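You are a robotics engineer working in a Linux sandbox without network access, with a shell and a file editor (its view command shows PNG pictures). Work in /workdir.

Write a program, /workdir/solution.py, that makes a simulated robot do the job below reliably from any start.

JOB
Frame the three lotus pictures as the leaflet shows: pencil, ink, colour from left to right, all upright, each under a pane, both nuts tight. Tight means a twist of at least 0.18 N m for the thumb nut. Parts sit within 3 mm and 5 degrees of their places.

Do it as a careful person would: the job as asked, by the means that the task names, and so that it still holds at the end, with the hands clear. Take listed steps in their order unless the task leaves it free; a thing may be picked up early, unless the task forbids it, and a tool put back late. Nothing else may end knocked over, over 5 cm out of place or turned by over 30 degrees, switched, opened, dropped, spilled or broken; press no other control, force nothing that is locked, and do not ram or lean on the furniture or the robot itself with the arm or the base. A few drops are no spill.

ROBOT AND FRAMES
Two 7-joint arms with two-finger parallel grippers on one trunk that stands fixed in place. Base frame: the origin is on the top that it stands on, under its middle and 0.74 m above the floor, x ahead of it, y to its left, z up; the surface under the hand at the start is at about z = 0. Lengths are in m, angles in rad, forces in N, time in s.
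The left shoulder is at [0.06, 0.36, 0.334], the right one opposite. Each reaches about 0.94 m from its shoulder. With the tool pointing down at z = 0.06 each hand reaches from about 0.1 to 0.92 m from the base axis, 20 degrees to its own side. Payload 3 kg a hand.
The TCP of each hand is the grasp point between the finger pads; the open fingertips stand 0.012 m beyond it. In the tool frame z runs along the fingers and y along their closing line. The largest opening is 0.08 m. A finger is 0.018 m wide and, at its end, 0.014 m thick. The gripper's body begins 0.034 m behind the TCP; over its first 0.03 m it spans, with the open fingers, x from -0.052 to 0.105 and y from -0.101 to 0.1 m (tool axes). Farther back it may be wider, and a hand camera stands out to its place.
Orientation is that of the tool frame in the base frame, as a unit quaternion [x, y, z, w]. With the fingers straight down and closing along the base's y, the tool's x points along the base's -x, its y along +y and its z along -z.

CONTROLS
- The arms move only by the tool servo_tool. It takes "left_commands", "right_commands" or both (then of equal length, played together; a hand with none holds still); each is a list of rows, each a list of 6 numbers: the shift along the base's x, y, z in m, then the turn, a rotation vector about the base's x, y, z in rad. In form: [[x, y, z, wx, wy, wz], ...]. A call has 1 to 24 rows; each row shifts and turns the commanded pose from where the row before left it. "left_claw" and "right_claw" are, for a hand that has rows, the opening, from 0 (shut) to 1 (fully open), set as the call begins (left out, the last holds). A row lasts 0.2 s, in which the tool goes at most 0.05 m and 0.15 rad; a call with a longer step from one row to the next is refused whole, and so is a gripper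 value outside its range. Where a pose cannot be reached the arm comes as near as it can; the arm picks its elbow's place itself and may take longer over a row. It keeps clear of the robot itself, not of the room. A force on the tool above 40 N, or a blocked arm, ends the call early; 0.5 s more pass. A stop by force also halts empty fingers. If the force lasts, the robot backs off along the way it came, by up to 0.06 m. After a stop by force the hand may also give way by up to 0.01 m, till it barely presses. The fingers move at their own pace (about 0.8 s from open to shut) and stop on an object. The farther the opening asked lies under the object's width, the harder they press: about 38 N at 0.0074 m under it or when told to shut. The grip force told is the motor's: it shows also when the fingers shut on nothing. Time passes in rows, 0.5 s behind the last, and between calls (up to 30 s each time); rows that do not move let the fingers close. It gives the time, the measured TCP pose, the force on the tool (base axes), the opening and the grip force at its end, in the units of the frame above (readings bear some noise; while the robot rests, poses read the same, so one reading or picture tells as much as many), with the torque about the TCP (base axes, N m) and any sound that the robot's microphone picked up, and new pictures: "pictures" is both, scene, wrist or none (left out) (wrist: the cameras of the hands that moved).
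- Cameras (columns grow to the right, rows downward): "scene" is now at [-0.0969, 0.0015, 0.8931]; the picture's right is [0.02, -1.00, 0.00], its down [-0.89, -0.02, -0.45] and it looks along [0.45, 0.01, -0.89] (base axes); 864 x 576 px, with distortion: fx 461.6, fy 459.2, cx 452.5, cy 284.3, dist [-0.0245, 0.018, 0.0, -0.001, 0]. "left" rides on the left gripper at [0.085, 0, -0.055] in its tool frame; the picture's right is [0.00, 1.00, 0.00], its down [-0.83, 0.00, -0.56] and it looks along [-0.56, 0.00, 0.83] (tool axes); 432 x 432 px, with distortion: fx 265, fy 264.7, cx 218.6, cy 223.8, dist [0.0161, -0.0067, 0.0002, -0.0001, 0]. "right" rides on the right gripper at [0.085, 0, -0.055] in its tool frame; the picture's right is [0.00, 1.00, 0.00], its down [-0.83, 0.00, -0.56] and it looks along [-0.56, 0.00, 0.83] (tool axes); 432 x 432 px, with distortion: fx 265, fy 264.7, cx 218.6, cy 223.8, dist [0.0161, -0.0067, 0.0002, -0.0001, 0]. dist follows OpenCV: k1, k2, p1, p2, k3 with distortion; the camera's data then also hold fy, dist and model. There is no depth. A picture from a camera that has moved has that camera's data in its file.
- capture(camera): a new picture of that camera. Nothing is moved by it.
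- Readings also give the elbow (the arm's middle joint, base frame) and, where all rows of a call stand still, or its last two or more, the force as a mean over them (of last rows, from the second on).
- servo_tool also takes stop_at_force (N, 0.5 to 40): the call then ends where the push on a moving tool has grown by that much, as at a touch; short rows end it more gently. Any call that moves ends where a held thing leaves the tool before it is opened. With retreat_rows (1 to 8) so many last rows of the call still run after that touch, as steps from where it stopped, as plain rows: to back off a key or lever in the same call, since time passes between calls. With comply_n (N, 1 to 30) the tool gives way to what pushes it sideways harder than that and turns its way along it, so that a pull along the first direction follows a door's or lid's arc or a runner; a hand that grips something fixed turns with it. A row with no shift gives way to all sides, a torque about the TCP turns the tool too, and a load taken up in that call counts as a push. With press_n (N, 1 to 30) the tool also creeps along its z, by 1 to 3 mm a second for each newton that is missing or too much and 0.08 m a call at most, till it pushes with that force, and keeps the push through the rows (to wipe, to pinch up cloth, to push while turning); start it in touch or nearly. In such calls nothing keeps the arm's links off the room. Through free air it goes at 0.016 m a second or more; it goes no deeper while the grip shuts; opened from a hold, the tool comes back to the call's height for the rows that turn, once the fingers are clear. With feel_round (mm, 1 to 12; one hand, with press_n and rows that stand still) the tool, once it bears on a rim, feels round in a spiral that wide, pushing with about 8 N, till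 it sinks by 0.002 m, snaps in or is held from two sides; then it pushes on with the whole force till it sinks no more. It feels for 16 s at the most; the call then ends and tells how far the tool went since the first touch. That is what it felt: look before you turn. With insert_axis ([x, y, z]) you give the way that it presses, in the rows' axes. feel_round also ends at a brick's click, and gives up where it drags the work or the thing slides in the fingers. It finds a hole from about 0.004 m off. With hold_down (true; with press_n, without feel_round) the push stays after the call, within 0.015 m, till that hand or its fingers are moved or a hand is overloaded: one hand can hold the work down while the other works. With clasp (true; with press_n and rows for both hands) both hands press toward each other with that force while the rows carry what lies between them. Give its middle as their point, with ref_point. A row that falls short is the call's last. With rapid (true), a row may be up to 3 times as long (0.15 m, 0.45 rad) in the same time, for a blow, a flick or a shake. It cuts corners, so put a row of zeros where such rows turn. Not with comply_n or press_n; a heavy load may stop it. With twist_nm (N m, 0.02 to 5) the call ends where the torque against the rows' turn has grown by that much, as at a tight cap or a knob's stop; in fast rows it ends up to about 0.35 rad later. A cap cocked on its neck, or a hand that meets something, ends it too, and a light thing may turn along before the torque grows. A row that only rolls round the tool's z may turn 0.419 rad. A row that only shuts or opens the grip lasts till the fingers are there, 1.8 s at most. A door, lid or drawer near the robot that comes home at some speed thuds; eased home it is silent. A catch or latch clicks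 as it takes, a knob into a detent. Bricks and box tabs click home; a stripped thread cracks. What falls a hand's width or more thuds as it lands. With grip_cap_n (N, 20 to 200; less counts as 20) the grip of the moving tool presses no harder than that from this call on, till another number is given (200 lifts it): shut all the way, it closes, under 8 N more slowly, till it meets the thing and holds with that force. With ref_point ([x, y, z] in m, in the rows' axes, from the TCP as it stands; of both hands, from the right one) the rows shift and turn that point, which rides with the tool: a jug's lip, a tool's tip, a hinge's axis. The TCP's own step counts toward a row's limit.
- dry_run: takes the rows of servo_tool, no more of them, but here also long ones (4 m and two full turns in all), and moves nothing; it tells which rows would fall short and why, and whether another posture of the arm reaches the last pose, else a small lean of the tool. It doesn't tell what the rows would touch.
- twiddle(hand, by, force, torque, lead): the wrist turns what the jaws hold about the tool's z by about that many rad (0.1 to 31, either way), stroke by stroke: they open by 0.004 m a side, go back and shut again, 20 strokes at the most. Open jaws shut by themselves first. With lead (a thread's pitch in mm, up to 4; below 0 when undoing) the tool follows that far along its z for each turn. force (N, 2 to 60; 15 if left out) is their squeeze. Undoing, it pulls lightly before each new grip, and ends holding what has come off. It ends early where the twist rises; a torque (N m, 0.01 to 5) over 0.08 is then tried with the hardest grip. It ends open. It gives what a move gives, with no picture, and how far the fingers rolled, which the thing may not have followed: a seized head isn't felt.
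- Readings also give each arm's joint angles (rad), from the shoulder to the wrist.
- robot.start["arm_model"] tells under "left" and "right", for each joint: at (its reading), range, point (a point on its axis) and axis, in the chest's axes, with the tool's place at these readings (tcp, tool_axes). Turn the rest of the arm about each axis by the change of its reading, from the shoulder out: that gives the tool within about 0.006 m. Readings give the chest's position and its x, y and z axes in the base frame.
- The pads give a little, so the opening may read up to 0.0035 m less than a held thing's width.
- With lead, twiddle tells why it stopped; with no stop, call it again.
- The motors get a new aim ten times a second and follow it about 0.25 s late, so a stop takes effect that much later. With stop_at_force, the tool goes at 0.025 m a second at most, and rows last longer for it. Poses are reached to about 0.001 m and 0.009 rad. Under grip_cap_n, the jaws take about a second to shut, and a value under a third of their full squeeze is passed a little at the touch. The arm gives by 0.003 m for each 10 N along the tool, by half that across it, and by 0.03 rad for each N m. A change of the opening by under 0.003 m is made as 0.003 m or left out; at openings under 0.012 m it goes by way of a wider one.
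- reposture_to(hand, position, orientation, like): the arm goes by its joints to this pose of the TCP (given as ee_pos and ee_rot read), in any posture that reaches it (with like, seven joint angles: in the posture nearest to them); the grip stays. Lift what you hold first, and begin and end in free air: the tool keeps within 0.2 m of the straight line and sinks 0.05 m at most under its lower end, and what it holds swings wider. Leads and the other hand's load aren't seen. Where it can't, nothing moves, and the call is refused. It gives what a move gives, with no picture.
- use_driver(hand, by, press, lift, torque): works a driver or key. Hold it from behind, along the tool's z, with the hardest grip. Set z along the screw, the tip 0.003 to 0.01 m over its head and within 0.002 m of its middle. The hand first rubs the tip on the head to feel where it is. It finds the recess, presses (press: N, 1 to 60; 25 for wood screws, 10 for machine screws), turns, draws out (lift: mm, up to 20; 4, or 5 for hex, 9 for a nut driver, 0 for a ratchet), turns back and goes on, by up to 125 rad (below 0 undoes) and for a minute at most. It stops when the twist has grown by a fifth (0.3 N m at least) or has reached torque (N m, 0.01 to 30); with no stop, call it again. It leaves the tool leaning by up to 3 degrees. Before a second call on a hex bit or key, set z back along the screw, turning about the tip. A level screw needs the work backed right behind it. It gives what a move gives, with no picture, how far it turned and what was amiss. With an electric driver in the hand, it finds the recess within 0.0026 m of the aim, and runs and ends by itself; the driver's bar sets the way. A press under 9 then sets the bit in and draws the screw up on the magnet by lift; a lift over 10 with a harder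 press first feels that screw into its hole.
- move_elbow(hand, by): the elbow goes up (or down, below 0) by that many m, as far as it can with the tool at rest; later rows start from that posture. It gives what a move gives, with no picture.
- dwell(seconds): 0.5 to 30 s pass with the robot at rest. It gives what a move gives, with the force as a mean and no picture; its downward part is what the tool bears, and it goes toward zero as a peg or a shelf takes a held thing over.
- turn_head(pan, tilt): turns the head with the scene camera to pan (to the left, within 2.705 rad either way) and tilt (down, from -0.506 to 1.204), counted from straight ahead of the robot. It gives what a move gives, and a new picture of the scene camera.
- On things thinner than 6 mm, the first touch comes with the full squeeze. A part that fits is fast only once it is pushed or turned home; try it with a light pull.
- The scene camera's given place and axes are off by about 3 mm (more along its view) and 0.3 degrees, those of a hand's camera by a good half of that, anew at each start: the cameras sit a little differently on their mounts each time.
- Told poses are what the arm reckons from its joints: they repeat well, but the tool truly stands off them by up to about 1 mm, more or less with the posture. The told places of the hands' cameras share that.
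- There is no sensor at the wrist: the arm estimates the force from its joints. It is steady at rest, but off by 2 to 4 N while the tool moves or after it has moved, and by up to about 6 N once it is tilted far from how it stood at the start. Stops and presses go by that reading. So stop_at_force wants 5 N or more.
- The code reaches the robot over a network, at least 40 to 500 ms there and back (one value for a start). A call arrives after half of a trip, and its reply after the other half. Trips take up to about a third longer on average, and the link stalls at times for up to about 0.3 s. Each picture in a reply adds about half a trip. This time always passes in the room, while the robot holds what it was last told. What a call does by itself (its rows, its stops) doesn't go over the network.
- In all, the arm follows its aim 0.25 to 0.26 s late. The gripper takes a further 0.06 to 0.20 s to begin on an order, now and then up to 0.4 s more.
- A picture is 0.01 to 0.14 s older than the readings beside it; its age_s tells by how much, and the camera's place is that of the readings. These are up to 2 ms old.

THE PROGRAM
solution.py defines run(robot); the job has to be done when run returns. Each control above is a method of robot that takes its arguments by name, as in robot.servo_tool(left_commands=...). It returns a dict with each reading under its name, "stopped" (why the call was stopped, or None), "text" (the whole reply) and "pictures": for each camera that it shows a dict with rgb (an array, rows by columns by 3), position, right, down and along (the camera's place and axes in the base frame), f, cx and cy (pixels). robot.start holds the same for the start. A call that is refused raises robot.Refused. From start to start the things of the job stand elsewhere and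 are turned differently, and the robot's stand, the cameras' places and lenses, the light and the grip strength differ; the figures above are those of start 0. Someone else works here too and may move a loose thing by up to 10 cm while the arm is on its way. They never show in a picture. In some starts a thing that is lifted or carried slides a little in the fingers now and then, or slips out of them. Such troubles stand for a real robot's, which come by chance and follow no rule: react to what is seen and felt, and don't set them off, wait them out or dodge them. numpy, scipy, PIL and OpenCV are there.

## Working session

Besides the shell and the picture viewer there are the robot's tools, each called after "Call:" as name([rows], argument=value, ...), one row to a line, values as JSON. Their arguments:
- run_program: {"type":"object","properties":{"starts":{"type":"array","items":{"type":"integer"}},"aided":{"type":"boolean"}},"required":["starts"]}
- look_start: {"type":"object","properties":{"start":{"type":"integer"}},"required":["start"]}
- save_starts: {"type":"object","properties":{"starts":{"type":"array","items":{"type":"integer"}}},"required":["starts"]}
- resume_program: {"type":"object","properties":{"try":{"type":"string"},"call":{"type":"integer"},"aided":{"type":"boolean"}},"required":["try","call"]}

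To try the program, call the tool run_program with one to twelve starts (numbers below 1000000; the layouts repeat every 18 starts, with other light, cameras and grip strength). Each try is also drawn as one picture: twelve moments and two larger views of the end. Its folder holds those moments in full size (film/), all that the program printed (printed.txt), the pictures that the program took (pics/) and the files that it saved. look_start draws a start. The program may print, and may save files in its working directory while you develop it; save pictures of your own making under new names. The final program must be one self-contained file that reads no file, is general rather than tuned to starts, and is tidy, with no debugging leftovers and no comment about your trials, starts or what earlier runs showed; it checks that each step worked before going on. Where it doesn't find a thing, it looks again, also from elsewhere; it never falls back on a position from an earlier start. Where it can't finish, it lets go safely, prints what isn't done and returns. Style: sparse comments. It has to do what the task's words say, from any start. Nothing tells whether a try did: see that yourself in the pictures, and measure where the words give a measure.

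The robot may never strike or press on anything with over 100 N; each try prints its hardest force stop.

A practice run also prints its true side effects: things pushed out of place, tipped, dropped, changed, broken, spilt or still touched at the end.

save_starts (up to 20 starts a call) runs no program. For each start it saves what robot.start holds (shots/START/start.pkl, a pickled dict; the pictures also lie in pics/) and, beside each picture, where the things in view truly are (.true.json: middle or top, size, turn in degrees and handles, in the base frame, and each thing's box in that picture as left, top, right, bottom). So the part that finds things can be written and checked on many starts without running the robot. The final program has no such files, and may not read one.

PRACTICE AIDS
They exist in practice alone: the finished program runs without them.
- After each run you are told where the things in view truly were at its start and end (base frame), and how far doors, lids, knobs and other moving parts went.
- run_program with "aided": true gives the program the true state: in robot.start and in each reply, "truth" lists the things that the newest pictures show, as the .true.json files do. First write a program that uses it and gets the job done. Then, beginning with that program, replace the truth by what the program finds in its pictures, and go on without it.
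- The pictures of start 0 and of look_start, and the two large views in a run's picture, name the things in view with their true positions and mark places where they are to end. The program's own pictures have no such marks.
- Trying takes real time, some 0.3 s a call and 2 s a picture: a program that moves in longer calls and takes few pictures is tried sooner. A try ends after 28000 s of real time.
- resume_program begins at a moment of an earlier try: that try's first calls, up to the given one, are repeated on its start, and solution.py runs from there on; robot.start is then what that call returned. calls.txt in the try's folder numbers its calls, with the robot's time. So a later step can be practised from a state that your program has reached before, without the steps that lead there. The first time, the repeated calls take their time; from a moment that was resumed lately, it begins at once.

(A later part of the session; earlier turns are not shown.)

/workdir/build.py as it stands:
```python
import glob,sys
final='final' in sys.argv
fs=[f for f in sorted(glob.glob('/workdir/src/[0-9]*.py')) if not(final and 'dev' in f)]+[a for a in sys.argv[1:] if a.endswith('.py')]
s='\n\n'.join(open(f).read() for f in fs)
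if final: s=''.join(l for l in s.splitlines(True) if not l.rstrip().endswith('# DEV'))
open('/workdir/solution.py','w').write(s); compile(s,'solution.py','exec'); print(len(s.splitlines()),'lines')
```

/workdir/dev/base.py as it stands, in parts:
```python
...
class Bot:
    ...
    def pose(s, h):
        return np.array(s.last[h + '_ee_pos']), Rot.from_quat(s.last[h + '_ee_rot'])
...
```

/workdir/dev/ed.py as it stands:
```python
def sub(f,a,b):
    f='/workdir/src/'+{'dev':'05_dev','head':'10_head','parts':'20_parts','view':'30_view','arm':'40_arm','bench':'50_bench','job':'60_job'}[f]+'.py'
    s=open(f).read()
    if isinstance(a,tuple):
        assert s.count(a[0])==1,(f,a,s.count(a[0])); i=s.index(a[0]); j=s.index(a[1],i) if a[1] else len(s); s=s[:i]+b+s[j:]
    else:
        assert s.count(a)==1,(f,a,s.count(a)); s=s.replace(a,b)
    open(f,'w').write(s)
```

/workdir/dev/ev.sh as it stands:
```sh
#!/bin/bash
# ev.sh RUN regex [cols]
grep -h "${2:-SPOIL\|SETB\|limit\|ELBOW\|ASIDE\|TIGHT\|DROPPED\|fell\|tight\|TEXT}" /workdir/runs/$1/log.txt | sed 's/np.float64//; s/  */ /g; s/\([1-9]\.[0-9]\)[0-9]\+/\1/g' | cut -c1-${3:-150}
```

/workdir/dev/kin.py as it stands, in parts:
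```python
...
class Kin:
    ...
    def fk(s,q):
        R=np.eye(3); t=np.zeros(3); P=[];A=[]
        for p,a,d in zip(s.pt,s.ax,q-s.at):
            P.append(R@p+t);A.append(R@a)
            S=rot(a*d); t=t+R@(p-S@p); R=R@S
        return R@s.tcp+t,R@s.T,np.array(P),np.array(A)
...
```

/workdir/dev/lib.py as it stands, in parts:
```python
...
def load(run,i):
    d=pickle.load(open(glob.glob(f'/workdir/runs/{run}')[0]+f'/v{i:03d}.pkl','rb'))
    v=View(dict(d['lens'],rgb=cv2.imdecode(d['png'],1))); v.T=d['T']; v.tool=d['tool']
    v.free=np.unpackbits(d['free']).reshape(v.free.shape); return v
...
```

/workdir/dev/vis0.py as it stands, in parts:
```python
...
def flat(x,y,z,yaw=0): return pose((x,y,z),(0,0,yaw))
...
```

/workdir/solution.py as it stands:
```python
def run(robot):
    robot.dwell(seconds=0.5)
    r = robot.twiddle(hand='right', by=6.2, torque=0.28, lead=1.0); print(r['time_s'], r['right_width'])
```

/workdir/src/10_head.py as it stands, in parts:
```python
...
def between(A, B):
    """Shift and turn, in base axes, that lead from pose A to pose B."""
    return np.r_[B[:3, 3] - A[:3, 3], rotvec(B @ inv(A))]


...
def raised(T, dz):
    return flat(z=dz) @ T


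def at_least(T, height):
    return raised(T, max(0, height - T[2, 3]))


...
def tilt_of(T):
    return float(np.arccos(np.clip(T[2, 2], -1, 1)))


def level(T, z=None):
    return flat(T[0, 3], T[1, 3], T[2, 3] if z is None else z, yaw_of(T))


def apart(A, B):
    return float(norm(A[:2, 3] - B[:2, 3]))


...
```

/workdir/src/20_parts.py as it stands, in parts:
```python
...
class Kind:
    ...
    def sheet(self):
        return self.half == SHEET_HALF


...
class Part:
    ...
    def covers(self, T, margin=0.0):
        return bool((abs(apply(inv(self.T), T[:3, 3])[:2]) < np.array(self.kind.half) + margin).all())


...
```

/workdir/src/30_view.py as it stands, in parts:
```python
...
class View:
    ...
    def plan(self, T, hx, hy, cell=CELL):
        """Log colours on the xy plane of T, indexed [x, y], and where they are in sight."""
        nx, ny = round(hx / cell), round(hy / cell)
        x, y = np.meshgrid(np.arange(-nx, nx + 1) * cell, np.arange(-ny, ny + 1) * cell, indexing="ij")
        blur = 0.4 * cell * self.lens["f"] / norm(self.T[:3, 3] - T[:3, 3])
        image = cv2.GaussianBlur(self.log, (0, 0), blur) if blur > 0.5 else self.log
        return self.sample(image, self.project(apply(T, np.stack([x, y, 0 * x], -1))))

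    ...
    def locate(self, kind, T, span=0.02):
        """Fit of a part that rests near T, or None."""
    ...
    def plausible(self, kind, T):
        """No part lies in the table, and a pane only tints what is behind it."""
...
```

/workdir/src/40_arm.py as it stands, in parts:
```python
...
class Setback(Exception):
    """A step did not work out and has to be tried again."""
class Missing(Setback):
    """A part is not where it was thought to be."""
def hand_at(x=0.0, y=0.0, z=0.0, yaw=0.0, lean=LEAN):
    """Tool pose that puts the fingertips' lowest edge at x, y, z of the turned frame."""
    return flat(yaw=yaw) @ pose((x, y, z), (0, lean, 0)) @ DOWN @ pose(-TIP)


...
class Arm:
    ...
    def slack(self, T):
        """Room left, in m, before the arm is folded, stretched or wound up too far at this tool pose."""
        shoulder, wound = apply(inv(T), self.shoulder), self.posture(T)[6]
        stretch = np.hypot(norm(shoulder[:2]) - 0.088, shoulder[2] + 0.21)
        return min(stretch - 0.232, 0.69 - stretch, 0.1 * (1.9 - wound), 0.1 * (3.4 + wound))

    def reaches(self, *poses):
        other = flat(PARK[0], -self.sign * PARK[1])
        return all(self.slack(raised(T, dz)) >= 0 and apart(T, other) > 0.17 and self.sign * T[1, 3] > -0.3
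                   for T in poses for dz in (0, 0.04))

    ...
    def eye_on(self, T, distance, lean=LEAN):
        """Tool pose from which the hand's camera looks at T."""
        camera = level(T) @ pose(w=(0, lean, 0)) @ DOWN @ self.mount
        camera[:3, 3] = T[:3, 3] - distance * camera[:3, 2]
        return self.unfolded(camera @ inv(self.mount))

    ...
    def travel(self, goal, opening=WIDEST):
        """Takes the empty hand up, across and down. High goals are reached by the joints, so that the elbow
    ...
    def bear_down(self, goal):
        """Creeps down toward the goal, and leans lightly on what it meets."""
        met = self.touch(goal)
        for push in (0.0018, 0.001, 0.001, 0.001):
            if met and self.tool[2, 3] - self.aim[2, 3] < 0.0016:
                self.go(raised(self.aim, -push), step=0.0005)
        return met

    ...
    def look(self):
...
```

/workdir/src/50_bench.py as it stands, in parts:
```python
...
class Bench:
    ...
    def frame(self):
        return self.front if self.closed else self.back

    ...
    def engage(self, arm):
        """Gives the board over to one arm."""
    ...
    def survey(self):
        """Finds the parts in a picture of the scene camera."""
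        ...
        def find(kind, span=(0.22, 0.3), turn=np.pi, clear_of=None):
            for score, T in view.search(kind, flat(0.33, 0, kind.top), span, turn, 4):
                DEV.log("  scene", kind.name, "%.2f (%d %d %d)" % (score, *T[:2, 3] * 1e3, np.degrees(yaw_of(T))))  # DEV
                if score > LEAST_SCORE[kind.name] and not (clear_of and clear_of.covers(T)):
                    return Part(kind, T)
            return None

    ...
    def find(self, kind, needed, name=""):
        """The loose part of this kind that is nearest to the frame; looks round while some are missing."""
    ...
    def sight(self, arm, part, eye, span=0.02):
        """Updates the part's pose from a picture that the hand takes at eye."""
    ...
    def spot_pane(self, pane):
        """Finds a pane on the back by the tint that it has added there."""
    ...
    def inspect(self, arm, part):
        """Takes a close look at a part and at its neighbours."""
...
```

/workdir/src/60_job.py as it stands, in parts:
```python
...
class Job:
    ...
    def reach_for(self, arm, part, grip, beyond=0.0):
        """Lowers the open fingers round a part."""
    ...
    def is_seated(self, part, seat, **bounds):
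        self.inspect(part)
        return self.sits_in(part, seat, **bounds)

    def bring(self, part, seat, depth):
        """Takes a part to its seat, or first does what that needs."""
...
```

```bash
cd /workdir/dev && cat > t3.py <<'EOF'
from lib import *
from kin import Kin
s=pickle.load(open('/workdir/shots/0/start.pkl','rb'))
K=Kin(s['arm_model']['right'],np.array([0,0,.334]))
for q4 in (2.9,2.95,2.98,3.0,3.037):
    x,R,P,A=K.fk(np.array([0,.3,0,q4,0,.8,0])); print(q4, norm(P[5]-P[0]).round(4))
EOF
python t3.py; cd ..; grep -h "TEXT" runs/0[12]*/log.txt | cut -c1-260 | awk 'NR%12==1' | head -8
```

```text
2.9 0.2572
2.95 0.2409
2.98 0.2311
3.0 0.2246
3.037 0.2125
[126 v32 208s]     TEXT ['hardest press of base, trunk or arm so far: 80 N', 'stops so far: 1'] [0.3612, 0.1976, 0.2643] [-1.714, 0.73, 2.194, 2.646, -0.48, 1.21, 0.887]
[141 v32 225s]     TEXT ['hardest press of base, trunk or arm so far: 97 N', 'stops so far: 4'] [0.3764, 0.2416, 0.2878] [-1.957, 0.731, 2.347, 2.651, -0.463, 1.241, 0.737]
[156 v32 242s]     TEXT ['hardest press of base, trunk or arm so far: 97 N', 'stops so far: 7'] [0.3975, 0.3056, 0.3212] [-2.213, 0.761, 2.452, 2.623, -0.456, 1.276, 0.545]
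[171 v34 266s]     TEXT ['hardest press of base, trunk or arm so far: 97 N', 'stops so far: 8'] [0.4196, -0.3785, 0.3599] [-0.113, -0.614, 0.054, 2.581, 0.035, 1.171, -0.086]
[190 v40 295s]     TEXT ['hardest press of base, trunk or arm so far: 97 N', 'stops so far: 9'] [0.2505, -0.1809, 0.0547] [0.173, 0.115, 0.45, 2.857, 0.422, 0.63, 0.25]
[203 v41 317s]     TEXT ['hardest press of base, trunk or arm so far: 97 N', 'stops so far: 9'] [0.257, 0.1195, 0.0429] [0.578, 0.618, 0.49, 2.126, 0.225, 0.742, 0.857]
[221 v46 353s]     TEXT ['hardest press of base, trunk or arm so far: 97 N', 'stops so far: 9'] [0.4201, -0.3801, 0.3607] [-0.091, -0.607, 0.03, 2.576, 0.021, 1.175, -0.075]
[239 v49 377s]     TEXT ['hardest press of base, trunk or arm so far: 97 N', 'stops so far: 12'] [0.4167, 0.3745, 0.357] [-2.384, 0.801, 2.466, 2.562, -0.476, 1.3, 0.387]
```

```bash
cd /workdir/dev && cat > e1.py <<'EOF'
from ed import sub
sub('arm', ('''        return all(self.slack(raised(T, dz))''', '''
    def heading'''), '''        return all(min(self.slack(T), self.slack(raised(T, 0.04)) + 0.008) >= 0
                   and apart(T, other) > 0.17 and self.sign * T[1, 3] > -0.3 for T in poses)
''')
sub('view', "    def locate(self, kind, T, span=0.02):", "    def locate(self, kind, T, span=0.02, surely_there=False):")
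sub('view', "if fit.support > best.support and self.plausible(kind, fit.T):", "if fit.support > best.support and (surely_there or self.plausible(kind, fit.T)):")
sub('bench', ('''        spotted = part.kind is PANE''', '''        if part.kind is PICTURE:
            part.name'''), '''        if part.kind is PANE and self.back.covers(part.T, 0.05) and self.spot_pane(part):
            return
        try:
            view, _ = self.sight(self.engage(arm), part, arm.eye_on(pose(part.T[:3, 3]), CLOSE_LOOK), 0.035)
        except Missing:
            self.mistaken.append(part)
            raise
''')
sub('bench', "        for other in (*self.loose, self.frame):\n", "        for other in {*self.loose, self.frame, self.front}:\n")
sub('bench', '''  # DEV
        return True
''', '''  # DEV
        if not self.back.covers(pane.T):
            arm.travel(arm.eye_on(pose(pane.T[:3, 3]), CLOSE_LOOK))
            pane.T = (arm.look().locate(PANE, pane.T, 0.014, surely_there=True) or pane).T
            DEV.log("  refined", six(inv(self.back.T) @ pane.T) * 1e3)  # DEV
        return True
''')
sub('bench', "LOOKOUTS = ", "CLOSE_LOOK = 0.19\nLOOKOUTS = ")
sub('bench', ('    def find(self, kind, needed', "        def known"), '''    def find(self, kind, needed, near, name=""):
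        """The loose part of this kind that is nearest to a place on the frame; looks round while some are missing."""
''')
sub('bench', "apart(part.T, self.frame.T @ flat(LANE)))", "apart(part.T, self.frame.T @ near))")
sub('job', "self.bench.find(PICTURE, 1, name)", "self.bench.find(PICTURE, 1, flat(LANE), name)")
sub('job', "bench.find(PANE, len(POCKET_Y) - len(bench.panes))", "bench.find(PANE, len(POCKET_Y) - len(bench.panes), flat(LANE))")
sub('job', '''        sheet.T = draw @ level(sheet.T, edge[2, 3] - TIP[2])
''', '''        self.bench.survey()
''')
sub('job', "if fit.support < 0.55:", "if fit.support < 0.65:")
sub('job', ('    def tighten(self, nut):', '    def steps_left'), '''    def steady(self, arm):
        """Rests the fingertips on the arm's own end of the front, which keeps it from turning and lifting."""
        spot = self.bench.front.T @ hand_at(0.03, arm.sign * STUD_Y)
        if arm.reaches(spot):
            arm.travel(raised(spot, 0.09), opening=0)
            arm.go(raised(spot, 0.008), step=0.015)
            arm.bear_down(raised(spot, -0.005))
            DEV.log("STEADY", arm.side, between(spot, arm.tool)[:3] * 1e3)  # DEV

    def tighten(self, nut, y):
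        """Runs a nut down its stud; tells whether the twist rose to a tight one."""
        nut.T = level(nut.T)
        arm, grip, _ = self.plan(nut, nut.T, fitting=True)
        if not arm:
            raise Missing("the stud is out of reach")
        self.bench.engage(arm)
        if not self.bench.nuts and arm.sign * y > 0:
            self.steady(next(other for other in self.arms if other is not arm))
        self.reach_for(arm, nut, replace(grip, force=200))
        lowest = self.bench.frame_top + NUT.thick
        for by, torque in ((18, TWIST), (18, TWIST), (10, TWIST), (3, LEAST_TWIST)):
            stopped = self.link("twiddle", hand=arm.side, by=by, torque=torque, lead=THREAD_PITCH_MM)["stopped"]
            arm.aim = arm.tool
            if stopped:
                break
            nut.T = at_least(raised(nut.T, -by / (2 * np.pi) * THREAD_PITCH_MM / 1000), lowest)
            arm.go(pose(between(arm.aim, nut.T @ grip.hand)[:3]) @ arm.aim, step=0.001)
        arm.go(raised(arm.aim, 0.03), step=0.01)
        return "twist" in (stopped or "")

    def fasten(self):
        """Begins with the stud that the arm on its side reaches best, so that the other hand is free to help."""
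        bench = self.bench
        studs = {STUD_Y, -STUD_Y} - set(bench.nuts)
        y = min(studs, key=lambda y: y * bench.board.T[1, 3])
        tight = flat(0, y, NUT.thick)
        nut, started = bench.find(NUT, len(studs), tight), raised(tight, THREAD_LENGTH)
        if not self.is_seated(nut, started, above=0.003):
            return self.bring(nut, started, STUD_LENGTH - FRONT.thick - THREAD_LENGTH)
        twisted = self.tighten(nut, y)
        self.inspect(bench.front)
        if tilt_of(bench.front.T) > 0.01:
            raise Setback("the front does not lie flat")
        if not twisted or not self.is_seated(nut, tight, above=0.0045):
            raise Setback("the nut is not tight yet")
        DEV.log("TIGHT", y)  # DEV
        bench.loose.remove(nut)
        bench.nuts.append(y)

''')
EOF
python e1.py; cd ..; python build.py; dev/ev.sh 022_start12 "BRING\|hold\|frame again\|hop\|seated\|off pic\|proud\|calibrate" 130 | head -52 | cut -d']' -f2-
```

```text
1346 lines
 calibrate right [ 0.22 -2.3 -0.87 -2.2 1.5 0.16 266.2 35.1 27.0 1.3 -0.56 3.9] res 0.33
 calibrate left [ 0.54 0.68 -4.3 -0.41 2.9 -1.9 266.8 35.0 27.0 -0.27 0.54 8.5 ] res 0.45
 BRING picture pencil left
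 hold [ 0.07 0.17 0.07 0.33 0.55 -1.3] 1.0 29
 frame again [ 0.38 -0.36 0.08 0.35 -0.53 -0.2 ] 1.0 36
 hop [-0.62 -0.53 0.17 -0.33 -0.53 0.88] 0.64
 hop [-0.62 -0.43 0.57 -0.33 -0.53 0.88] 0.64
 hop [-0.02 0.37 -0.23 -0.33 -0.53 0.88] 0.40
 hop [ 0.48 -0.23 0.07 -0.33 -0.53 0.88] 0.51
 hop [-0.42 -0.03 -0.13 -0.33 -0.53 0.88] 0.44
 seated picture [ 0.52 0.33 -0.07 0.33 0.53 -0.88]
 off picture 0.3053657183984537 [0.02 0.02 0.01 0.01]
 proud [-0.1 -0.1]
 BRING picture ink left
 hold [ 0.37 0.21 -0.09 4.4 6.2 -1.0] 1.0 30
 frame again [-2.2 0.51 0.11 0.15 -0.1 13.3] 1.0 90
 hop [-0.18 0.61 0.1 -2.9 2.0 4.2] 0.75
 hop [ 0.12 0.61 0.5 1.6 0.14 -1.2] 0.67
 hop [ 0.52 -0.29 -0.2 1.6 0.14 -1.2] 0.56
 hop [-0.58 0.01 0. 1.6 0.14 -1.2] 0.62
 hop [-0.38 -0.19 0. 1.6 0.14 -1.2] 0.42
 seated picture [ 0.18 -0.31 0.4 2.7 -0.1 2.0]
 off picture 0.22346025834375782 [-0.02 -0.03 -0.04 -0.04]
 proud [1.6 2.4]
 proud [-0. 1.8]
 BRING picture ink left
 hold [ 0.2 -0.34 0.02 1.9 2.9 0.27] 1.0 30
 frame again [ 0.03 -0.15 -0.06 -0.17 0.07 -0.1 ] 1.0 54
 hop [ 0.64 -0. -0.37 -1.8 -3.1 -2.3] 0.74
 hop [-0.36 -0. -0.17 -0.96 3.2 1.5] 0.44
 hop [-0.06 0.3 -0.37 -0.96 3.2 1.5] 0.35
 seated picture [ 0.26 -0.1 -0.03 0.96 -3.2 -1.5]
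 off picture 0.3061731603347766 [-0.13 -0.13 -0.14 -0.15]
 proud [-0.1 2.2]
 proud [-0.2 -0. ]
 BRING picture colour left
 hold [ 0.05 -0.1 -0.12 5.7 -1.1 0.12] 1.0 30
 frame again [-0.59 -0.02 -0.12 -0.19 0.03 -0.54] 1.0 34
 hop [ 0.95 0.13 0.15 -4.8 1.1 1.7] 0.99
 hop [-0.45 0.43 -0.05 -4.3 1.1 3.6] 0.57
 hop [ 0.15 0.13 -0.55 3.3 -0.69 1.7] 0.24
 seated picture [-0.35 -0.03 -0.05 2.4 0.76 -3.2 ]
 off picture 0.17289377014734209 [-0.08 -0.07 -0.07 -0.07]
 proud [ 1.9 -0. ]
 proud [0.3 0.2]
 BRING pane right
 hold [ 0.8 -0.24 0.07 3.0 6.5 0.99] 1.0 28
 frame again [ 0.13 0.13 0.05 -0.04 0.02 -0.16] 1.0 37
 hop [ 0.91 0.76 -0.01 -0.52 -8.6 -3.9] 1.1
 hop [ 0.01 0.36 -0.01 -0.59 1.6 4.2] 0.54
 hop [ 0.61 -0.04 -0.41 -0.59 1.5 -4.0] 0.70
 hop [ 0.41 -0.04 0.09 -0.58 -0.34 4.2] 0.53
```

```bash
cd /workdir; grep -v "hop\|reposture" runs/022_start12/log.txt | awk -F'[][ ]+' '$2>=76 && $2<=90 || $2>=118 && $2<=132 || $2>=160 && $2<=172 || $2>=198 && $2<=210' | sed 's/  */ /g; s/stopped in//; s/(left.*//' | cut -c1-130
```

```text
[76 v17 120s] sight left picture [266.83 116.44 23.99 -0. 0.01 7.1 ] moved [-0.19 1.45 0.07 -0.33 -0.52 -0.32] 1.00
[76 v17 120s] off picture 0.3053657183984537 [0.02 0.02 0.01 0.01]
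[79 v17 128s] servo_tool left [295. 116.4 41.3] F [1.6, -0.4, 0.1] [0.16 0.22 0. ] w 0.028  row 12 
[86 v17 139s] servo_tool left [239.1 117.3 40.2] F [0.9, -2.0, -2.2] [ 0.19 0.13 -0.05] w 0.0279  row 12 
[89 v17 143s] proud [-0.1 -0.1]
[89 v17 143s] LAID pencil picture
[121 v21 194s] sight left picture [265. 36.69 23.99 -0. 0.01 20.73] moved [-0.08 -0.13 -0.41 -2.74 0.11 -2.35] 1.00
[121 v21 194s] off picture 0.22346025834375782 [-0.02 -0.03 -0.04 -0.04]
[124 v21 202s] servo_tool left [293.1 37.5 41.4] F [-1.0, -0.7, -0.3] [0.15 0.09 0.04] w 0.0283  row 12 
[129 v21 210s] servo_tool left [238.5 35.9 42.3] F [-0.5, 0.1, 1.8] [0.03 0.03 0.05] w 0.0284  row 11 
[132 v21 214s] proud [1.6 2.4]
[132 v21 214s] COAX left
[162 v22 261s] sight left back [264.82 37.02 27.09 0.29 0.01 20.38] moved [-0.16 0.11 0.08 0.05 0.03 -0.32] 0.98
[165 v22 271s] servo_tool left [293. 37.8 39.1] F [1.1, -0.9, -0.1] [ 0.04 0.05 -0.05] w 0.0279  row 14 
[169 v22 277s] servo_tool left [238.1 36.3 41.9] F [-0.4, -2.2, 0.4] [ 0.28 -0.01 -0.07] w 0.0279  row 11 
[172 v22 281s] proud [-0. 1.8]
[200 v26 322s] sight left picture [264.91 37.13 24. -0. 0.01 19.72] moved [-0.34 -0.01 0.02 -0.96 3.22 -0.63] 1.00
[200 v26 322s] off picture 0.3061731603347766 [-0.13 -0.13 -0.14 -0.15]
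[203 v26 331s] servo_tool left [293.4 38.2 39.1] F [0.7, -1.3, -0.3] [0.04 0.08 0.08] w 0.0279  row 14 
[207 v26 338s] servo_tool left [237.8 36.2 42.2] F [0.3, -0.3, 0.5] [-0.07 0.09 0.01] w 0.028  row 11 
[210 v26 342s] proud [-0.1 2.2]
[210 v26 342s] COAX left
```

```bash
cd /workdir/dev && python -c "
from ed import sub
sub('job','opening=0.028)','opening=0.02)')"; cd ..; python build.py
```

```text
1346 lines
```

Call:
run_program(starts=[19,23,29,32,34,35,21,24])

```text
start 19: the program ran to its end; ended at 1090 s after 508 calls; force stops 0; side effects: none; picture: runs/033_start19/film.png
truly, at the start (base frame, m): frame back middle [0.27, 0.03, 0.029], turned -90.0 degrees; pencil picture middle [0.4, 0.245, 0.017], turned -90.0 degrees; acrylic pane middle [0.4, -0.185, 0.017], turned -90.0 degrees; ink picture middle [0.27, 0.35, 0.017], turned -90.0 degrees; acrylic pane middle [0.27, -0.29, 0.017], turned -90.0 degrees; colour picture middle [0.27, 0.245, 0.017], turned -90.0 degrees; acrylic pane middle [0.27, -0.185, 0.017], turned -90.0 degrees; frame front middle [0.432, 0.059, 0.02], turned 85.0 degrees; thumb nut middle [0.352, 0.381, 0.015], turned -78.0 degrees; thumb nut middle [0.437, -0.251, 0.015], turned -25.0 degrees; framing leaflet middle [0.625, 0.03, 0.133], turned -90.0 degrees
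truly, at the end (base frame, m): frame back middle [0.271, 0.026, 0.029], turned -91.0 degrees; pencil picture middle [0.272, 0.107, 0.022], turned -91.0 degrees; acrylic pane middle [0.272, 0.107, 0.026], turned -91.0 degrees; ink picture middle [0.271, 0.027, 0.022], turned -91.0 degrees; acrylic pane middle [0.27, -0.053, 0.026], turned -91.0 degrees; colour picture middle [0.27, -0.054, 0.022], turned -91.0 degrees; acrylic pane middle [0.271, 0.027, 0.026], turned -91.0 degrees; frame front middle [0.271, 0.027, 0.032], turned 89.0 degrees; thumb nut middle [0.272, 0.158, 0.044], turned -93.0 degrees; thumb nut middle [0.269, -0.106, 0.044], turned -46.0 degrees
The pictures are framed.

start 23: the program ran to its end; ended at 1117 s after 541 calls; force stops 0; side effects: none; picture: runs/033_start23/film.png
truly, at the start (base frame, m): frame back middle [0.187, 0.049, 0.029], turned -72.0 degrees; pencil picture middle [0.392, 0.245, 0.017], turned -92.0 degrees; acrylic pane middle [0.378, -0.185, 0.017], turned -92.0 degrees; ink picture middle [0.265, 0.354, 0.017], turned -92.0 degrees; acrylic pane middle [0.244, -0.286, 0.017], turned -92.0 degrees; colour picture middle [0.262, 0.249, 0.017], turned -92.0 degrees; acrylic pane middle [0.248, -0.181, 0.017], turned -92.0 degrees; frame front middle [0.42, 0.029, 0.02], turned -92.0 degrees; thumb nut middle [0.323, 0.426, 0.015], turned 93.0 degrees; thumb nut middle [0.392, -0.252, 0.015], turned -30.0 degrees; framing leaflet middle [0.625, 0.03, 0.133], turned -90.0 degrees; framing board middle [0.34, 0.031, 0.008], turned -92.0 degrees
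truly, at the end (base frame, m): frame back middle [0.255, 0.032, 0.029], turned -92.0 degrees; pencil picture middle [0.258, 0.112, 0.022], turned -92.0 degrees; acrylic pane middle [0.258, 0.112, 0.026], turned -91.0 degrees; ink picture middle [0.256, 0.032, 0.022], turned -92.0 degrees; acrylic pane middle [0.253, -0.048, 0.026], turned -91.0 degrees; colour picture middle [0.254, -0.048, 0.022], turned -92.0 degrees; acrylic pane middle [0.256, 0.031, 0.026], turned -91.0 degrees; frame front middle [0.255, 0.032, 0.032], turned -91.0 degrees; thumb nut middle [0.259, 0.164, 0.044], turned 66.0 degrees; thumb nut middle [0.252, -0.1, 0.044], turned -30.0 degrees
Setback: the pane slipped out of the fingers
Setback: the nut is not where it was
The pictures are framed.

start 29: the program ran to its end; ended at 1207 s after 489 calls; force stops 1, the hardest at 505 N; side effects: none; picture: runs/033_start29/film.png
truly, at the start (base frame, m): frame back middle [0.236, 0.033, 0.029], turned -87.0 degrees; pencil picture middle [0.356, 0.254, 0.017], turned -87.0 degrees; acrylic pane middle [0.376, -0.176, 0.017], turned -87.0 degrees; ink picture middle [0.222, 0.353, 0.017], turned -87.0 degrees; acrylic pane middle [0.25, -0.286, 0.017], turned -87.0 degrees; colour picture middle [0.227, 0.248, 0.017], turned -87.0 degrees; acrylic pane middle [0.246, -0.181, 0.017], turned -87.0 degrees; frame front middle [0.401, 0.041, 0.02], turned -87.0 degrees; thumb nut middle [0.376, 0.406, 0.015], turned 28.0 degrees; thumb nut middle [0.356, -0.261, 0.015], turned -88.0 degrees; framing leaflet middle [0.629, -0.017, 0.133], turned -92.0 degrees; framing board middle [0.321, 0.037, 0.008], turned -87.0 degrees
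truly, at the end (base frame, m): frame back middle [0.251, 0.046, 0.029], turned -82.0 degrees; pencil picture middle [0.24, 0.125, 0.022], turned -82.0 degrees; acrylic pane middle [0.241, 0.125, 0.026], turned -82.0 degrees; ink picture middle [0.251, 0.047, 0.022], turned -82.0 degrees; acrylic pane middle [0.262, -0.033, 0.026], turned -82.0 degrees; colour picture middle [0.262, -0.033, 0.022], turned -82.0 degrees; acrylic pane middle [0.251, 0.047, 0.026], turned -82.0 degrees; frame front middle [0.252, 0.046, 0.032], turned -82.0 degrees; thumb nut middle [0.233, 0.177, 0.044], turned 15.0 degrees; thumb nut middle [0.268, -0.085, 0.044], turned -95.0 degrees
Setback: the nut is not where it was
The pictures are framed.

start 32: the program ran to its end; ended at 1009 s after 457 calls; force stops 0; side effects: none; picture: runs/033_start32/film.png
truly, at the start (base frame, m): frame back middle [0.251, 0.075, 0.029], turned -90.0 degrees; pencil picture middle [0.382, 0.29, 0.017], turned -90.0 degrees; acrylic pane middle [0.38, -0.14, 0.017], turned -90.0 degrees; ink picture middle [0.253, 0.395, 0.017], turned -90.0 degrees; acrylic pane middle [0.25, -0.245, 0.017], turned -90.0 degrees; colour picture middle [0.252, 0.29, 0.017], turned -90.0 degrees; acrylic pane middle [0.25, -0.14, 0.017], turned -90.0 degrees; frame front middle [0.416, 0.075, 0.02], turned -90.0 degrees; thumb nut middle [0.34, 0.381, 0.015], turned -155.0 degrees; thumb nut middle [0.419, -0.199, 0.015], turned -176.0 degrees; framing leaflet middle [0.626, 0.111, 0.133], turned -88.0 degrees; framing board middle [0.336, 0.075, 0.008], turned -90.0 degrees
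truly, at the end (base frame, m): frame back middle [0.253, 0.077, 0.029], turned -90.0 degrees; pencil picture middle [0.254, 0.157, 0.022], turned -90.0 degrees; acrylic pane middle [0.254, 0.158, 0.026], turned -90.0 degrees; ink picture middle [0.253, 0.078, 0.022], turned -90.0 degrees; acrylic pane middle [0.252, -0.002, 0.026], turned -90.0 degrees; colour picture middle [0.252, -0.002, 0.022], turned -91.0 degrees; acrylic pane middle [0.253, 0.078, 0.026], turned -90.0 degrees; frame front middle [0.253, 0.077, 0.032], turned -90.0 degrees; thumb nut middle [0.254, 0.209, 0.044], turned -172.0 degrees; thumb nut middle [0.252, -0.055, 0.044], turned 168.0 degrees; framing leaflet middle [0.626, 0.111, 0.133], turned -88.0 degrees
Setback: the picture slipped out of the fingers
The pictures are framed.

start 34: the program ran to its end; ended at 1076 s after 464 calls; force stops 0; side effects: none; picture: runs/033_start34/film.png
truly, at the start (base frame, m): frame back middle [0.235, 0.037, 0.029], turned -90.0 degrees; pencil picture middle [0.366, 0.251, 0.017], turned -90.0 degrees; acrylic pane middle [0.363, -0.179, 0.017], turned -90.0 degrees; ink picture middle [0.237, 0.357, 0.017], turned -90.0 degrees; acrylic pane middle [0.232, -0.283, 0.017], turned -90.0 degrees; colour picture middle [0.236, 0.252, 0.017], turned -90.0 degrees; acrylic pane middle [0.233, -0.178, 0.017], turned -90.0 degrees; frame front middle [0.4, 0.035, 0.02], turned -90.0 degrees; thumb nut middle [0.333, 0.422, 0.015], turned -63.0 degrees; thumb nut middle [0.32, -0.296, 0.015], turned -153.0 degrees; framing leaflet middle [0.608, 0.05, 0.133], turned -91.0 degrees
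truly, at the end (base frame, m): frame back middle [0.234, 0.035, 0.029], turned -91.0 degrees; pencil picture middle [0.236, 0.116, 0.022], turned -91.0 degrees; acrylic pane middle [0.236, 0.115, 0.026], turned -91.0 degrees; ink picture middle [0.234, 0.036, 0.022], turned -91.0 degrees; acrylic pane middle [0.232, -0.044, 0.026], turned -91.0 degrees; colour picture middle [0.233, -0.045, 0.022], turned -91.0 degrees; acrylic pane middle [0.234, 0.036, 0.026], turned -91.0 degrees; frame front middle [0.234, 0.036, 0.032], turned -91.0 degrees; thumb nut middle [0.237, 0.167, 0.044], turned -82.0 degrees; thumb nut middle [0.231, -0.097, 0.044], turned -162.0 degrees
The pictures are framed.

start 35: the program ran to its end; ended at 1287 s after 630 calls; force stops 0; side effects: none; picture: runs/033_start35/film.png
truly, at the start (base frame, m): frame back middle [0.245, 0.026, 0.029], turned -91.0 degrees; pencil picture middle [0.377, 0.24, 0.017], turned -91.0 degrees; acrylic pane middle [0.373, -0.19, 0.017], turned -91.0 degrees; ink picture middle [0.248, 0.346, 0.017], turned -91.0 degrees; acrylic pane middle [0.242, -0.294, 0.017], turned -91.0 degrees; colour picture middle [0.247, 0.241, 0.017], turned -91.0 degrees; acrylic pane middle [0.243, -0.189, 0.017], turned -91.0 degrees; frame front middle [0.41, 0.025, 0.02], turned -91.0 degrees; thumb nut middle [0.316, 0.411, 0.015], turned -121.0 degrees; thumb nut middle [0.332, -0.281, 0.015], turned -134.0 degrees; framing leaflet middle [0.63, 0.049, 0.133], turned -89.0 degrees; framing board middle [0.33, 0.026, 0.008], turned -91.0 degrees
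truly, at the end (base frame, m): frame back middle [0.247, 0.028, 0.029], turned -90.0 degrees; pencil picture middle [0.248, 0.107, 0.022], turned -90.0 degrees; acrylic pane middle [0.247, 0.108, 0.026], turned -90.0 degrees; ink picture middle [0.247, 0.027, 0.022], turned -91.0 degrees; acrylic pane middle [0.246, -0.052, 0.026], turned -90.0 degrees; colour picture middle [0.246, -0.053, 0.022], turned -91.0 degrees; acrylic pane middle [0.247, 0.027, 0.026], turned -91.0 degrees; frame front middle [0.246, 0.027, 0.032], turned -90.0 degrees; thumb nut middle [0.248, 0.16, 0.044], turned -136.0 degrees; thumb nut middle [0.245, -0.104, 0.044], turned -157.0 degrees
Setback: the pane slipped out of the fingers
Setback: the pane slipped out of the fingers
The pictures are framed.

start 21: the program ran to its end; ended at 1079 s after 491 calls; force stops 0; side effects: none; picture: runs/033_start21/film.png
truly, at the start (base frame, m): frame back middle [0.228, 0.048, 0.029], turned 100.0 degrees; pencil picture middle [0.385, 0.245, 0.017], turned -93.0 degrees; acrylic pane middle [0.363, -0.184, 0.017], turned -93.0 degrees; ink picture middle [0.261, 0.357, 0.017], turned -93.0 degrees; acrylic pane middle [0.228, -0.282, 0.017], turned -93.0 degrees; colour picture middle [0.256, 0.252, 0.017], turned -93.0 degrees; acrylic pane middle [0.233, -0.177, 0.017], turned -93.0 degrees; frame front middle [0.409, 0.029, 0.02], turned -93.0 degrees; thumb nut middle [0.411, 0.312, 0.015], turned 83.0 degrees; thumb nut middle [0.389, -0.245, 0.015], turned -9.0 degrees; framing leaflet middle [0.635, 0.018, 0.133], turned -90.0 degrees; framing board middle [0.329, 0.033, 0.008], turned -93.0 degrees
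truly, at the end (base frame, m): frame back middle [0.253, 0.035, 0.029], turned 86.0 degrees; pencil picture middle [0.259, 0.115, 0.022], turned -94.0 degrees; acrylic pane middle [0.259, 0.115, 0.026], turned -94.0 degrees; ink picture middle [0.254, 0.035, 0.022], turned -94.0 degrees; acrylic pane middle [0.247, -0.045, 0.026], turned -94.0 degrees; colour picture middle [0.248, -0.045, 0.022], turned -94.0 degrees; acrylic pane middle [0.253, 0.035, 0.026], turned -94.0 degrees; frame front middle [0.253, 0.036, 0.032], turned -94.0 degrees; thumb nut middle [0.262, 0.166, 0.044], turned 64.0 degrees; thumb nut middle [0.243, -0.097, 0.044], turned -15.0 degrees
Setback: the picture slipped out of the fingers
The pictures are framed.

start 24: the program ran to its end; ended at 1103 s after 467 calls; force stops 0; side effects: none; picture: runs/033_start24/film.png
truly, at the start (base frame, m): frame back middle [0.27, -0.07, 0.029], turned -90.0 degrees; pencil picture middle [0.4, 0.145, 0.017], turned -90.0 degrees; acrylic pane middle [0.4, -0.285, 0.017], turned -90.0 degrees; ink picture middle [0.27, 0.25, 0.017], turned -90.0 degrees; acrylic pane middle [0.27, -0.39, 0.017], turned -90.0 degrees; colour picture middle [0.27, 0.145, 0.017], turned -90.0 degrees; acrylic pane middle [0.27, -0.285, 0.017], turned -90.0 degrees; frame front middle [0.435, -0.07, 0.02], turned -90.0 degrees; thumb nut middle [0.313, 0.337, 0.011], turned 26.0 degrees; thumb nut middle [0.408, -0.36, 0.015], turned 71.0 degrees; framing leaflet middle [0.625, -0.07, 0.133], turned -90.0 degrees; framing board middle [0.355, -0.07, 0.008], turned -90.0 degrees
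truly, at the end (base frame, m): frame back middle [0.274, -0.064, 0.029], turned -90.0 degrees; pencil picture middle [0.274, 0.016, 0.022], turned -90.0 degrees; acrylic pane middle [0.274, 0.016, 0.026], turned -90.0 degrees; ink picture middle [0.275, -0.064, 0.022], turned -90.0 degrees; acrylic pane middle [0.275, -0.144, 0.026], turned -89.0 degrees; colour picture middle [0.275, -0.144, 0.022], turned -90.0 degrees; acrylic pane middle [0.275, -0.064, 0.026], turned -90.0 degrees; frame front middle [0.275, -0.064, 0.032], turned -90.0 degrees; thumb nut middle [0.273, 0.068, 0.044], turned 37.0 degrees; thumb nut middle [0.275, -0.196, 0.044], turned 51.0 degrees
Setback: the nut is not where it was
The pictures are framed.
```

```bash
cd /workdir; grep -v "hop\|reposture\|servo_tool.*changed by as" runs/033_start29/log.txt | sed -n '/seated front/,$p' | sed 's/  */ /g; s/\([1-9][0-9]*\.[0-9]\)[0-9]\+/\1/g' | cut -c1-220 | grep -v "scene\|found" | head -60; cat > dev/nuts.sh <<'EOF'
#!/bin/bash
for r in /workdir/runs/$1*; do echo -n "== $(basename $r)"; grep -h "twiddle\|fingers rolled\|off nut\|seated nut\|STEADY" $r/log.txt | sed "s/  */ /g; s/'stops so far[^']*', //; s/^\[[0-9]* v[0-9]* //; s/ F \[.*//; s/the twist at the wrist rose to the torque asked for/TW/; s/\([0-9]\.[0-9]\)[0-9]\+/\1/g; s/^[0-9]*s\]//; s/fingers rolled: //; s/strokes: /x/; s/stopped: //; s/twiddle \(.\)[a-z]* \[ *[-0-9.]* *[-0-9.]*/\1/; s/off nut [0-9.]* \[ *\([-0-9.]*\).*/off \1/; s/seated nut \[ *[-0-9.]* *[-0-9.]* *\([-0-9.]*\).*/\nseat \1/; s/STEADY.*/HOLD/" | tr -d "[]',\n" | sed 's/seat/\nseat/g'; echo; done
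EOF
chmod +x dev/nuts.sh; dev/nuts.sh 033
```

```text
[310 v40 560s] seated front [-0.39 0.16 0.78 0.71 -2.9 2.3]
[316 v41 568s] sight left front [236.1 35.0 37.3 0.12 0.08 53.3] moved [-0.23 0.13 -0.35 -0.61 3. 4.1] 1.0
[316 v41 568s] off front 1.5 [0.28 0.26 0.32 0.3 ]
[323 v42 580s] sight right nut [ 356.4 -261.3 20.9 -0.01 -0.03 46.3] moved [ 0.85 -4.1 -0.05 -0.01 -0.03 -0.1 ] 1.0
[323 v42 580s] BRING nut right
[325 v43 583s] sight right nut [ 356.4 -261.2 20.9 -0. 0.01 46.3] moved [ 0. 0.04 0.01 0.01 0.03 -0. ] 1.0
[327 v43 591s] at grip [0.06 0.48 0.34] [-0. 0. 1.6 -0. 0. ] 0.036 0.0
[328 v43 592s] shut 252 27.4
[331 v44 597s] hold [ 0.01 0.38 0.7 0. -0. 0. ] 1.0 34
[331 v44 597s] frame again [ 0.35 -0.02 0.31 -0.93 -0.75 2.2] 0.98 63
[341 v44 613s] seated nut [-0.62 -0.12 1.3 -1.9 -2.0 -1.2]
[347 v45 622s] sight right nut [242.9 -97.3 56.7 10.0 -35.0 54.3] moved [ -0.03 -0.42 -0.62 12.9 -32.7 0.09] 1.0
[347 v45 622s] off nut 0.707665314767153 [0.39 0.39 0.39 0.39]
[352 v45 633s] servo_tool left [266.6 154.7 60.7] F [2.5, 1.6, 0.2] [-0.11 -0.01 0.11] w 0.0 stopped in row 10 (left hand): the force on the tool passed its limit at 505 N (the readings are from after the stop); the comm
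[356 v45 639s] STEADY left [ 9.0 -13.3 2.7]
[358 v46 641s] best nut [246.0 -99.0 52.4 283.2 8.0 54.1] 0.31
[358 v46 641s] SETBACK the nut is not where it was
[364 v46 650s] ['stops so far: 1, the hardest at 505 N']
[367 v46 656s] ['stops so far: 1, the hardest at 505 N']
[371 v47 663s] ['stops so far: 1, the hardest at 505 N']
[373 v48 665s] sight right nut [268.0 -80.8 56.6 -2.7 -24.8 46.4] moved [-14.1 1.0 35.6 -2.2 -24.9 0. ] 1.0
[373 v48 665s] off nut 0.7912089209677897 [0.2 0.2 0.2 0.2]
[375 v48 669s] ['stops so far: 1, the hardest at 505 N']
[379 v48 680s] STEADY left [ 0.25 -0.22 0.03]
[381 v49 683s] best nut [267.8 -80.5 56.2 -2.1 -12.5 46.3] 0.82
[381 v49 683s] sight right nut [267.8 -80.5 56.2 -2.1 -12.5 46.3] moved [ -0.16 0.23 -0.36 -1.8 -12.5 0. ] 0.82
[383 v49 691s] at grip [-0.02 -0.12 0.31] [-0. 0. 1.6 -0. 0. ] 0.036 0.0
[384 v49 758s] twiddle right [267.2 -81. 56.9] F [0.0, -0.6, 0.2] [-0.01 -0.03 0.09] w 0.0395 
[384 v49 758s] ['stops so far: 1, the hardest at 505 N', 'fingers rolled: 17.4', 'strokes: 7']
[386 v49 822s] twiddle right [267.5 -81.4 52.4] F [-1.0, 0.3, -0.4] [-0.07 0.02 0. ] w 0.0378 
[386 v49 822s] ['stops so far: 1, the hardest at 505 N', 'fingers rolled: 15.7', 'strokes: 6']
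[388 v49 869s] twiddle right [268. -81.8 51.5] F [-0.8, -0.5, 0.5] [ 0.05 -0.03 0. ] w 0.0375 the twist at the wrist rose to the torque asked for
[388 v49 869s] ['stops so far: 1, the hardest at 505 N', 'fingers rolled: 5.2', 'strokes: 5', 'stopped: the twist at the wrist rose to the torque asked for']
[391 v49 875s] ['stops so far: 1, the hardest at 505 N']
[394 v49 880s] ['stops so far: 1, the hardest at 505 N']
[396 v50 882s] sight left front [250.1 48.7 37.3 0.43 0.1 143.4] moved [ 0.49 -1.3 -0.04 0.72 0.09 -2.0] 0.99
[398 v50 887s] ['stops so far: 1, the hardest at 505 N']
[401 v50 892s] ['stops so far: 1, the hardest at 505 N']
[403 v51 894s] sight right nut [267.8 -81.9 50.8 5.4 -37.5 46.4] moved [ 0.05 -1.3 0.27 8.1 -24.7 0.15] 0.96
[403 v51 894s] off nut 1.1 [0.4 0.4 0.4 0.4]
[403 v51 894s] TIGHT -0.132
[405 v51 898s] ['stops so far: 1, the hardest at 505 N']
[408 v51 903s] ['stops so far: 1, the hardest at 505 N']
[410 v52 905s] sight left nut [374.6 414.4 20.9 0.01 -0.02 46.4] moved [ 1.2 3.6 -0.04 0.01 -0.02 0.02] 0.97
[410 v52 905s] tight nut
[410 v52 905s] BRING nut None
[410 v52 905s] ASIDE nut
[412 v52 908s] ['stops so far: 1, the hardest at 505 N']
[414 v53 909s] sight left nut [374.6 414.2 20.9 -0.01 -0.02 46.4] moved [-0. -0.24 -0. -0.01 -0. -0.03] 0.93
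[416 v54 913s] sight left nut [374.5 414.1 20.9 0.01 0.02 46.4] moved [-0.11 -0.08 -0.01 0.01 0.04 0.01] 0.96
[418 v54 920s] at grip [ 1.1 -0.37 -0.45] [ -0. 0. 1.6 -0. -785.4] 0.036 0.0
[419 v54 922s] shut 235 27.6
[426 v54 941s] ['stops so far: 1, the hardest at 505 N']
[428 v55 944s] sight left nut [400.4 56.2 20.9 -0. -0.02 46.3] moved [ 0.79 -0.29 0.22 1.8 -0.77 -0.06] 0.88
[428 v55 944s] BRING nut right
[430 v55 948s] ['stops so far: 1, the hardest at 505 N']
[433 v56 954s] sight right nut [400.3 56.7 21. 0.03 -0. 46.3] moved [-0.16 0.45 0.04 0.03 0.02 0. ] 0.98
[435 v56 962s] at grip [ 0.28 -0.43 -1. ] [ -0. -0. 1.6 -0. 1047.2] 0.036 0.0
[436 v56 963s] shut 249 27.2
[439 v57 968s] hold [ 0.18 -0.59 0.4 0. -0. 0. ] 1.0 34
== 033_start19 
seat 0.8 off 2. HOLD r 58.1 17.4 x7 r 55.6 15.7 x6 r 51.9 4.6 x4 TW off 2.4 
seat 6.0 off 1.2 r 55.  16.7 x6 r 52.5 15.7 x6 r 52.1 5.6 x4 TW off 0.7
== 033_start21 
seat 5.8 off 0.6 HOLD r 54.7 17.2 x7 r 53.4 15.7 x6 r 52.5 5.2 x4 TW off 1.4 
seat 6.3 off 0.8 r 55.4 16.7 x6 r 52.8 15.7 x6 r 50.9 5.2 x4 TW off 2.3
== 033_start23 
seat 0.3 off -0.6 HOLD r 57.3 17.2 x7 r 53.3 15.7 x6 r 52.4 4.6 x4 TW off 1.3 
seat 0.8 off 0.2 r 54.7 16.7 x6 r 53.3 15.7 x6 r 51.8 5.2 x5 TW off 1.7
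== 033_start24 
seat 0.3 off 0.8 HOLD l 55.4 17.9 x7 l 54.3 17.9 x7 l 52.2 1.6 x3 TW off 1.2 
seat 0.3 off 0.2 l 53.9 17.9 x7 l 52.8 17.9 x7 l 53.3 1.8 x3 TW off 1.1
== 033_start29 
seat 1.3 off 0.3 HOLD off 0.2 HOLD r 56.9 17.4 x7 r 52.4 15.7 x6 r 51.5 5.2 x5 TW off 0.4 
seat 2.1 
seat 0.3 off 0.8 r 55.1 16.7 x6 r 53.6 15.7 x6 r 51.3 5.3 x4 TW off 2.0
== 033_start32 
seat -0.0 off 0.7 HOLD r 55.  17.2 x7 r 52.  15.7 x6 r 50.7 5.3 x4 TW off 3.0 
seat -0.2 off 0.7 r 54.3 16.5 x6 r 52.2 15.7 x6 r 50.5 5.6 x4 TW off 1.0
== 033_start34 
seat 5.8 off 1.1 HOLD r 57.7 17.2 x7 r 56.9 15.7 x6 r 52.8 4.6 x4 TW off 1.5 
seat 5.9 off 0.7 r 56.3 16.7 x6 r 54.6 15.7 x6 r 52.1 5.2 x4 TW off 2.2
== 033_start35 
seat 5.7 off -5.3 
seat 0.5 off 0.5 l 56.4 17.9 x7 l 54.8 17.9 x7 l 53.3 1.8 x3 TW off 0.6 
seat 0.2 off 0.5 r 56.4 16.7 x6 r 54.  15.7 x6 r 51.6 5.6 x4 TW off 1.1
```

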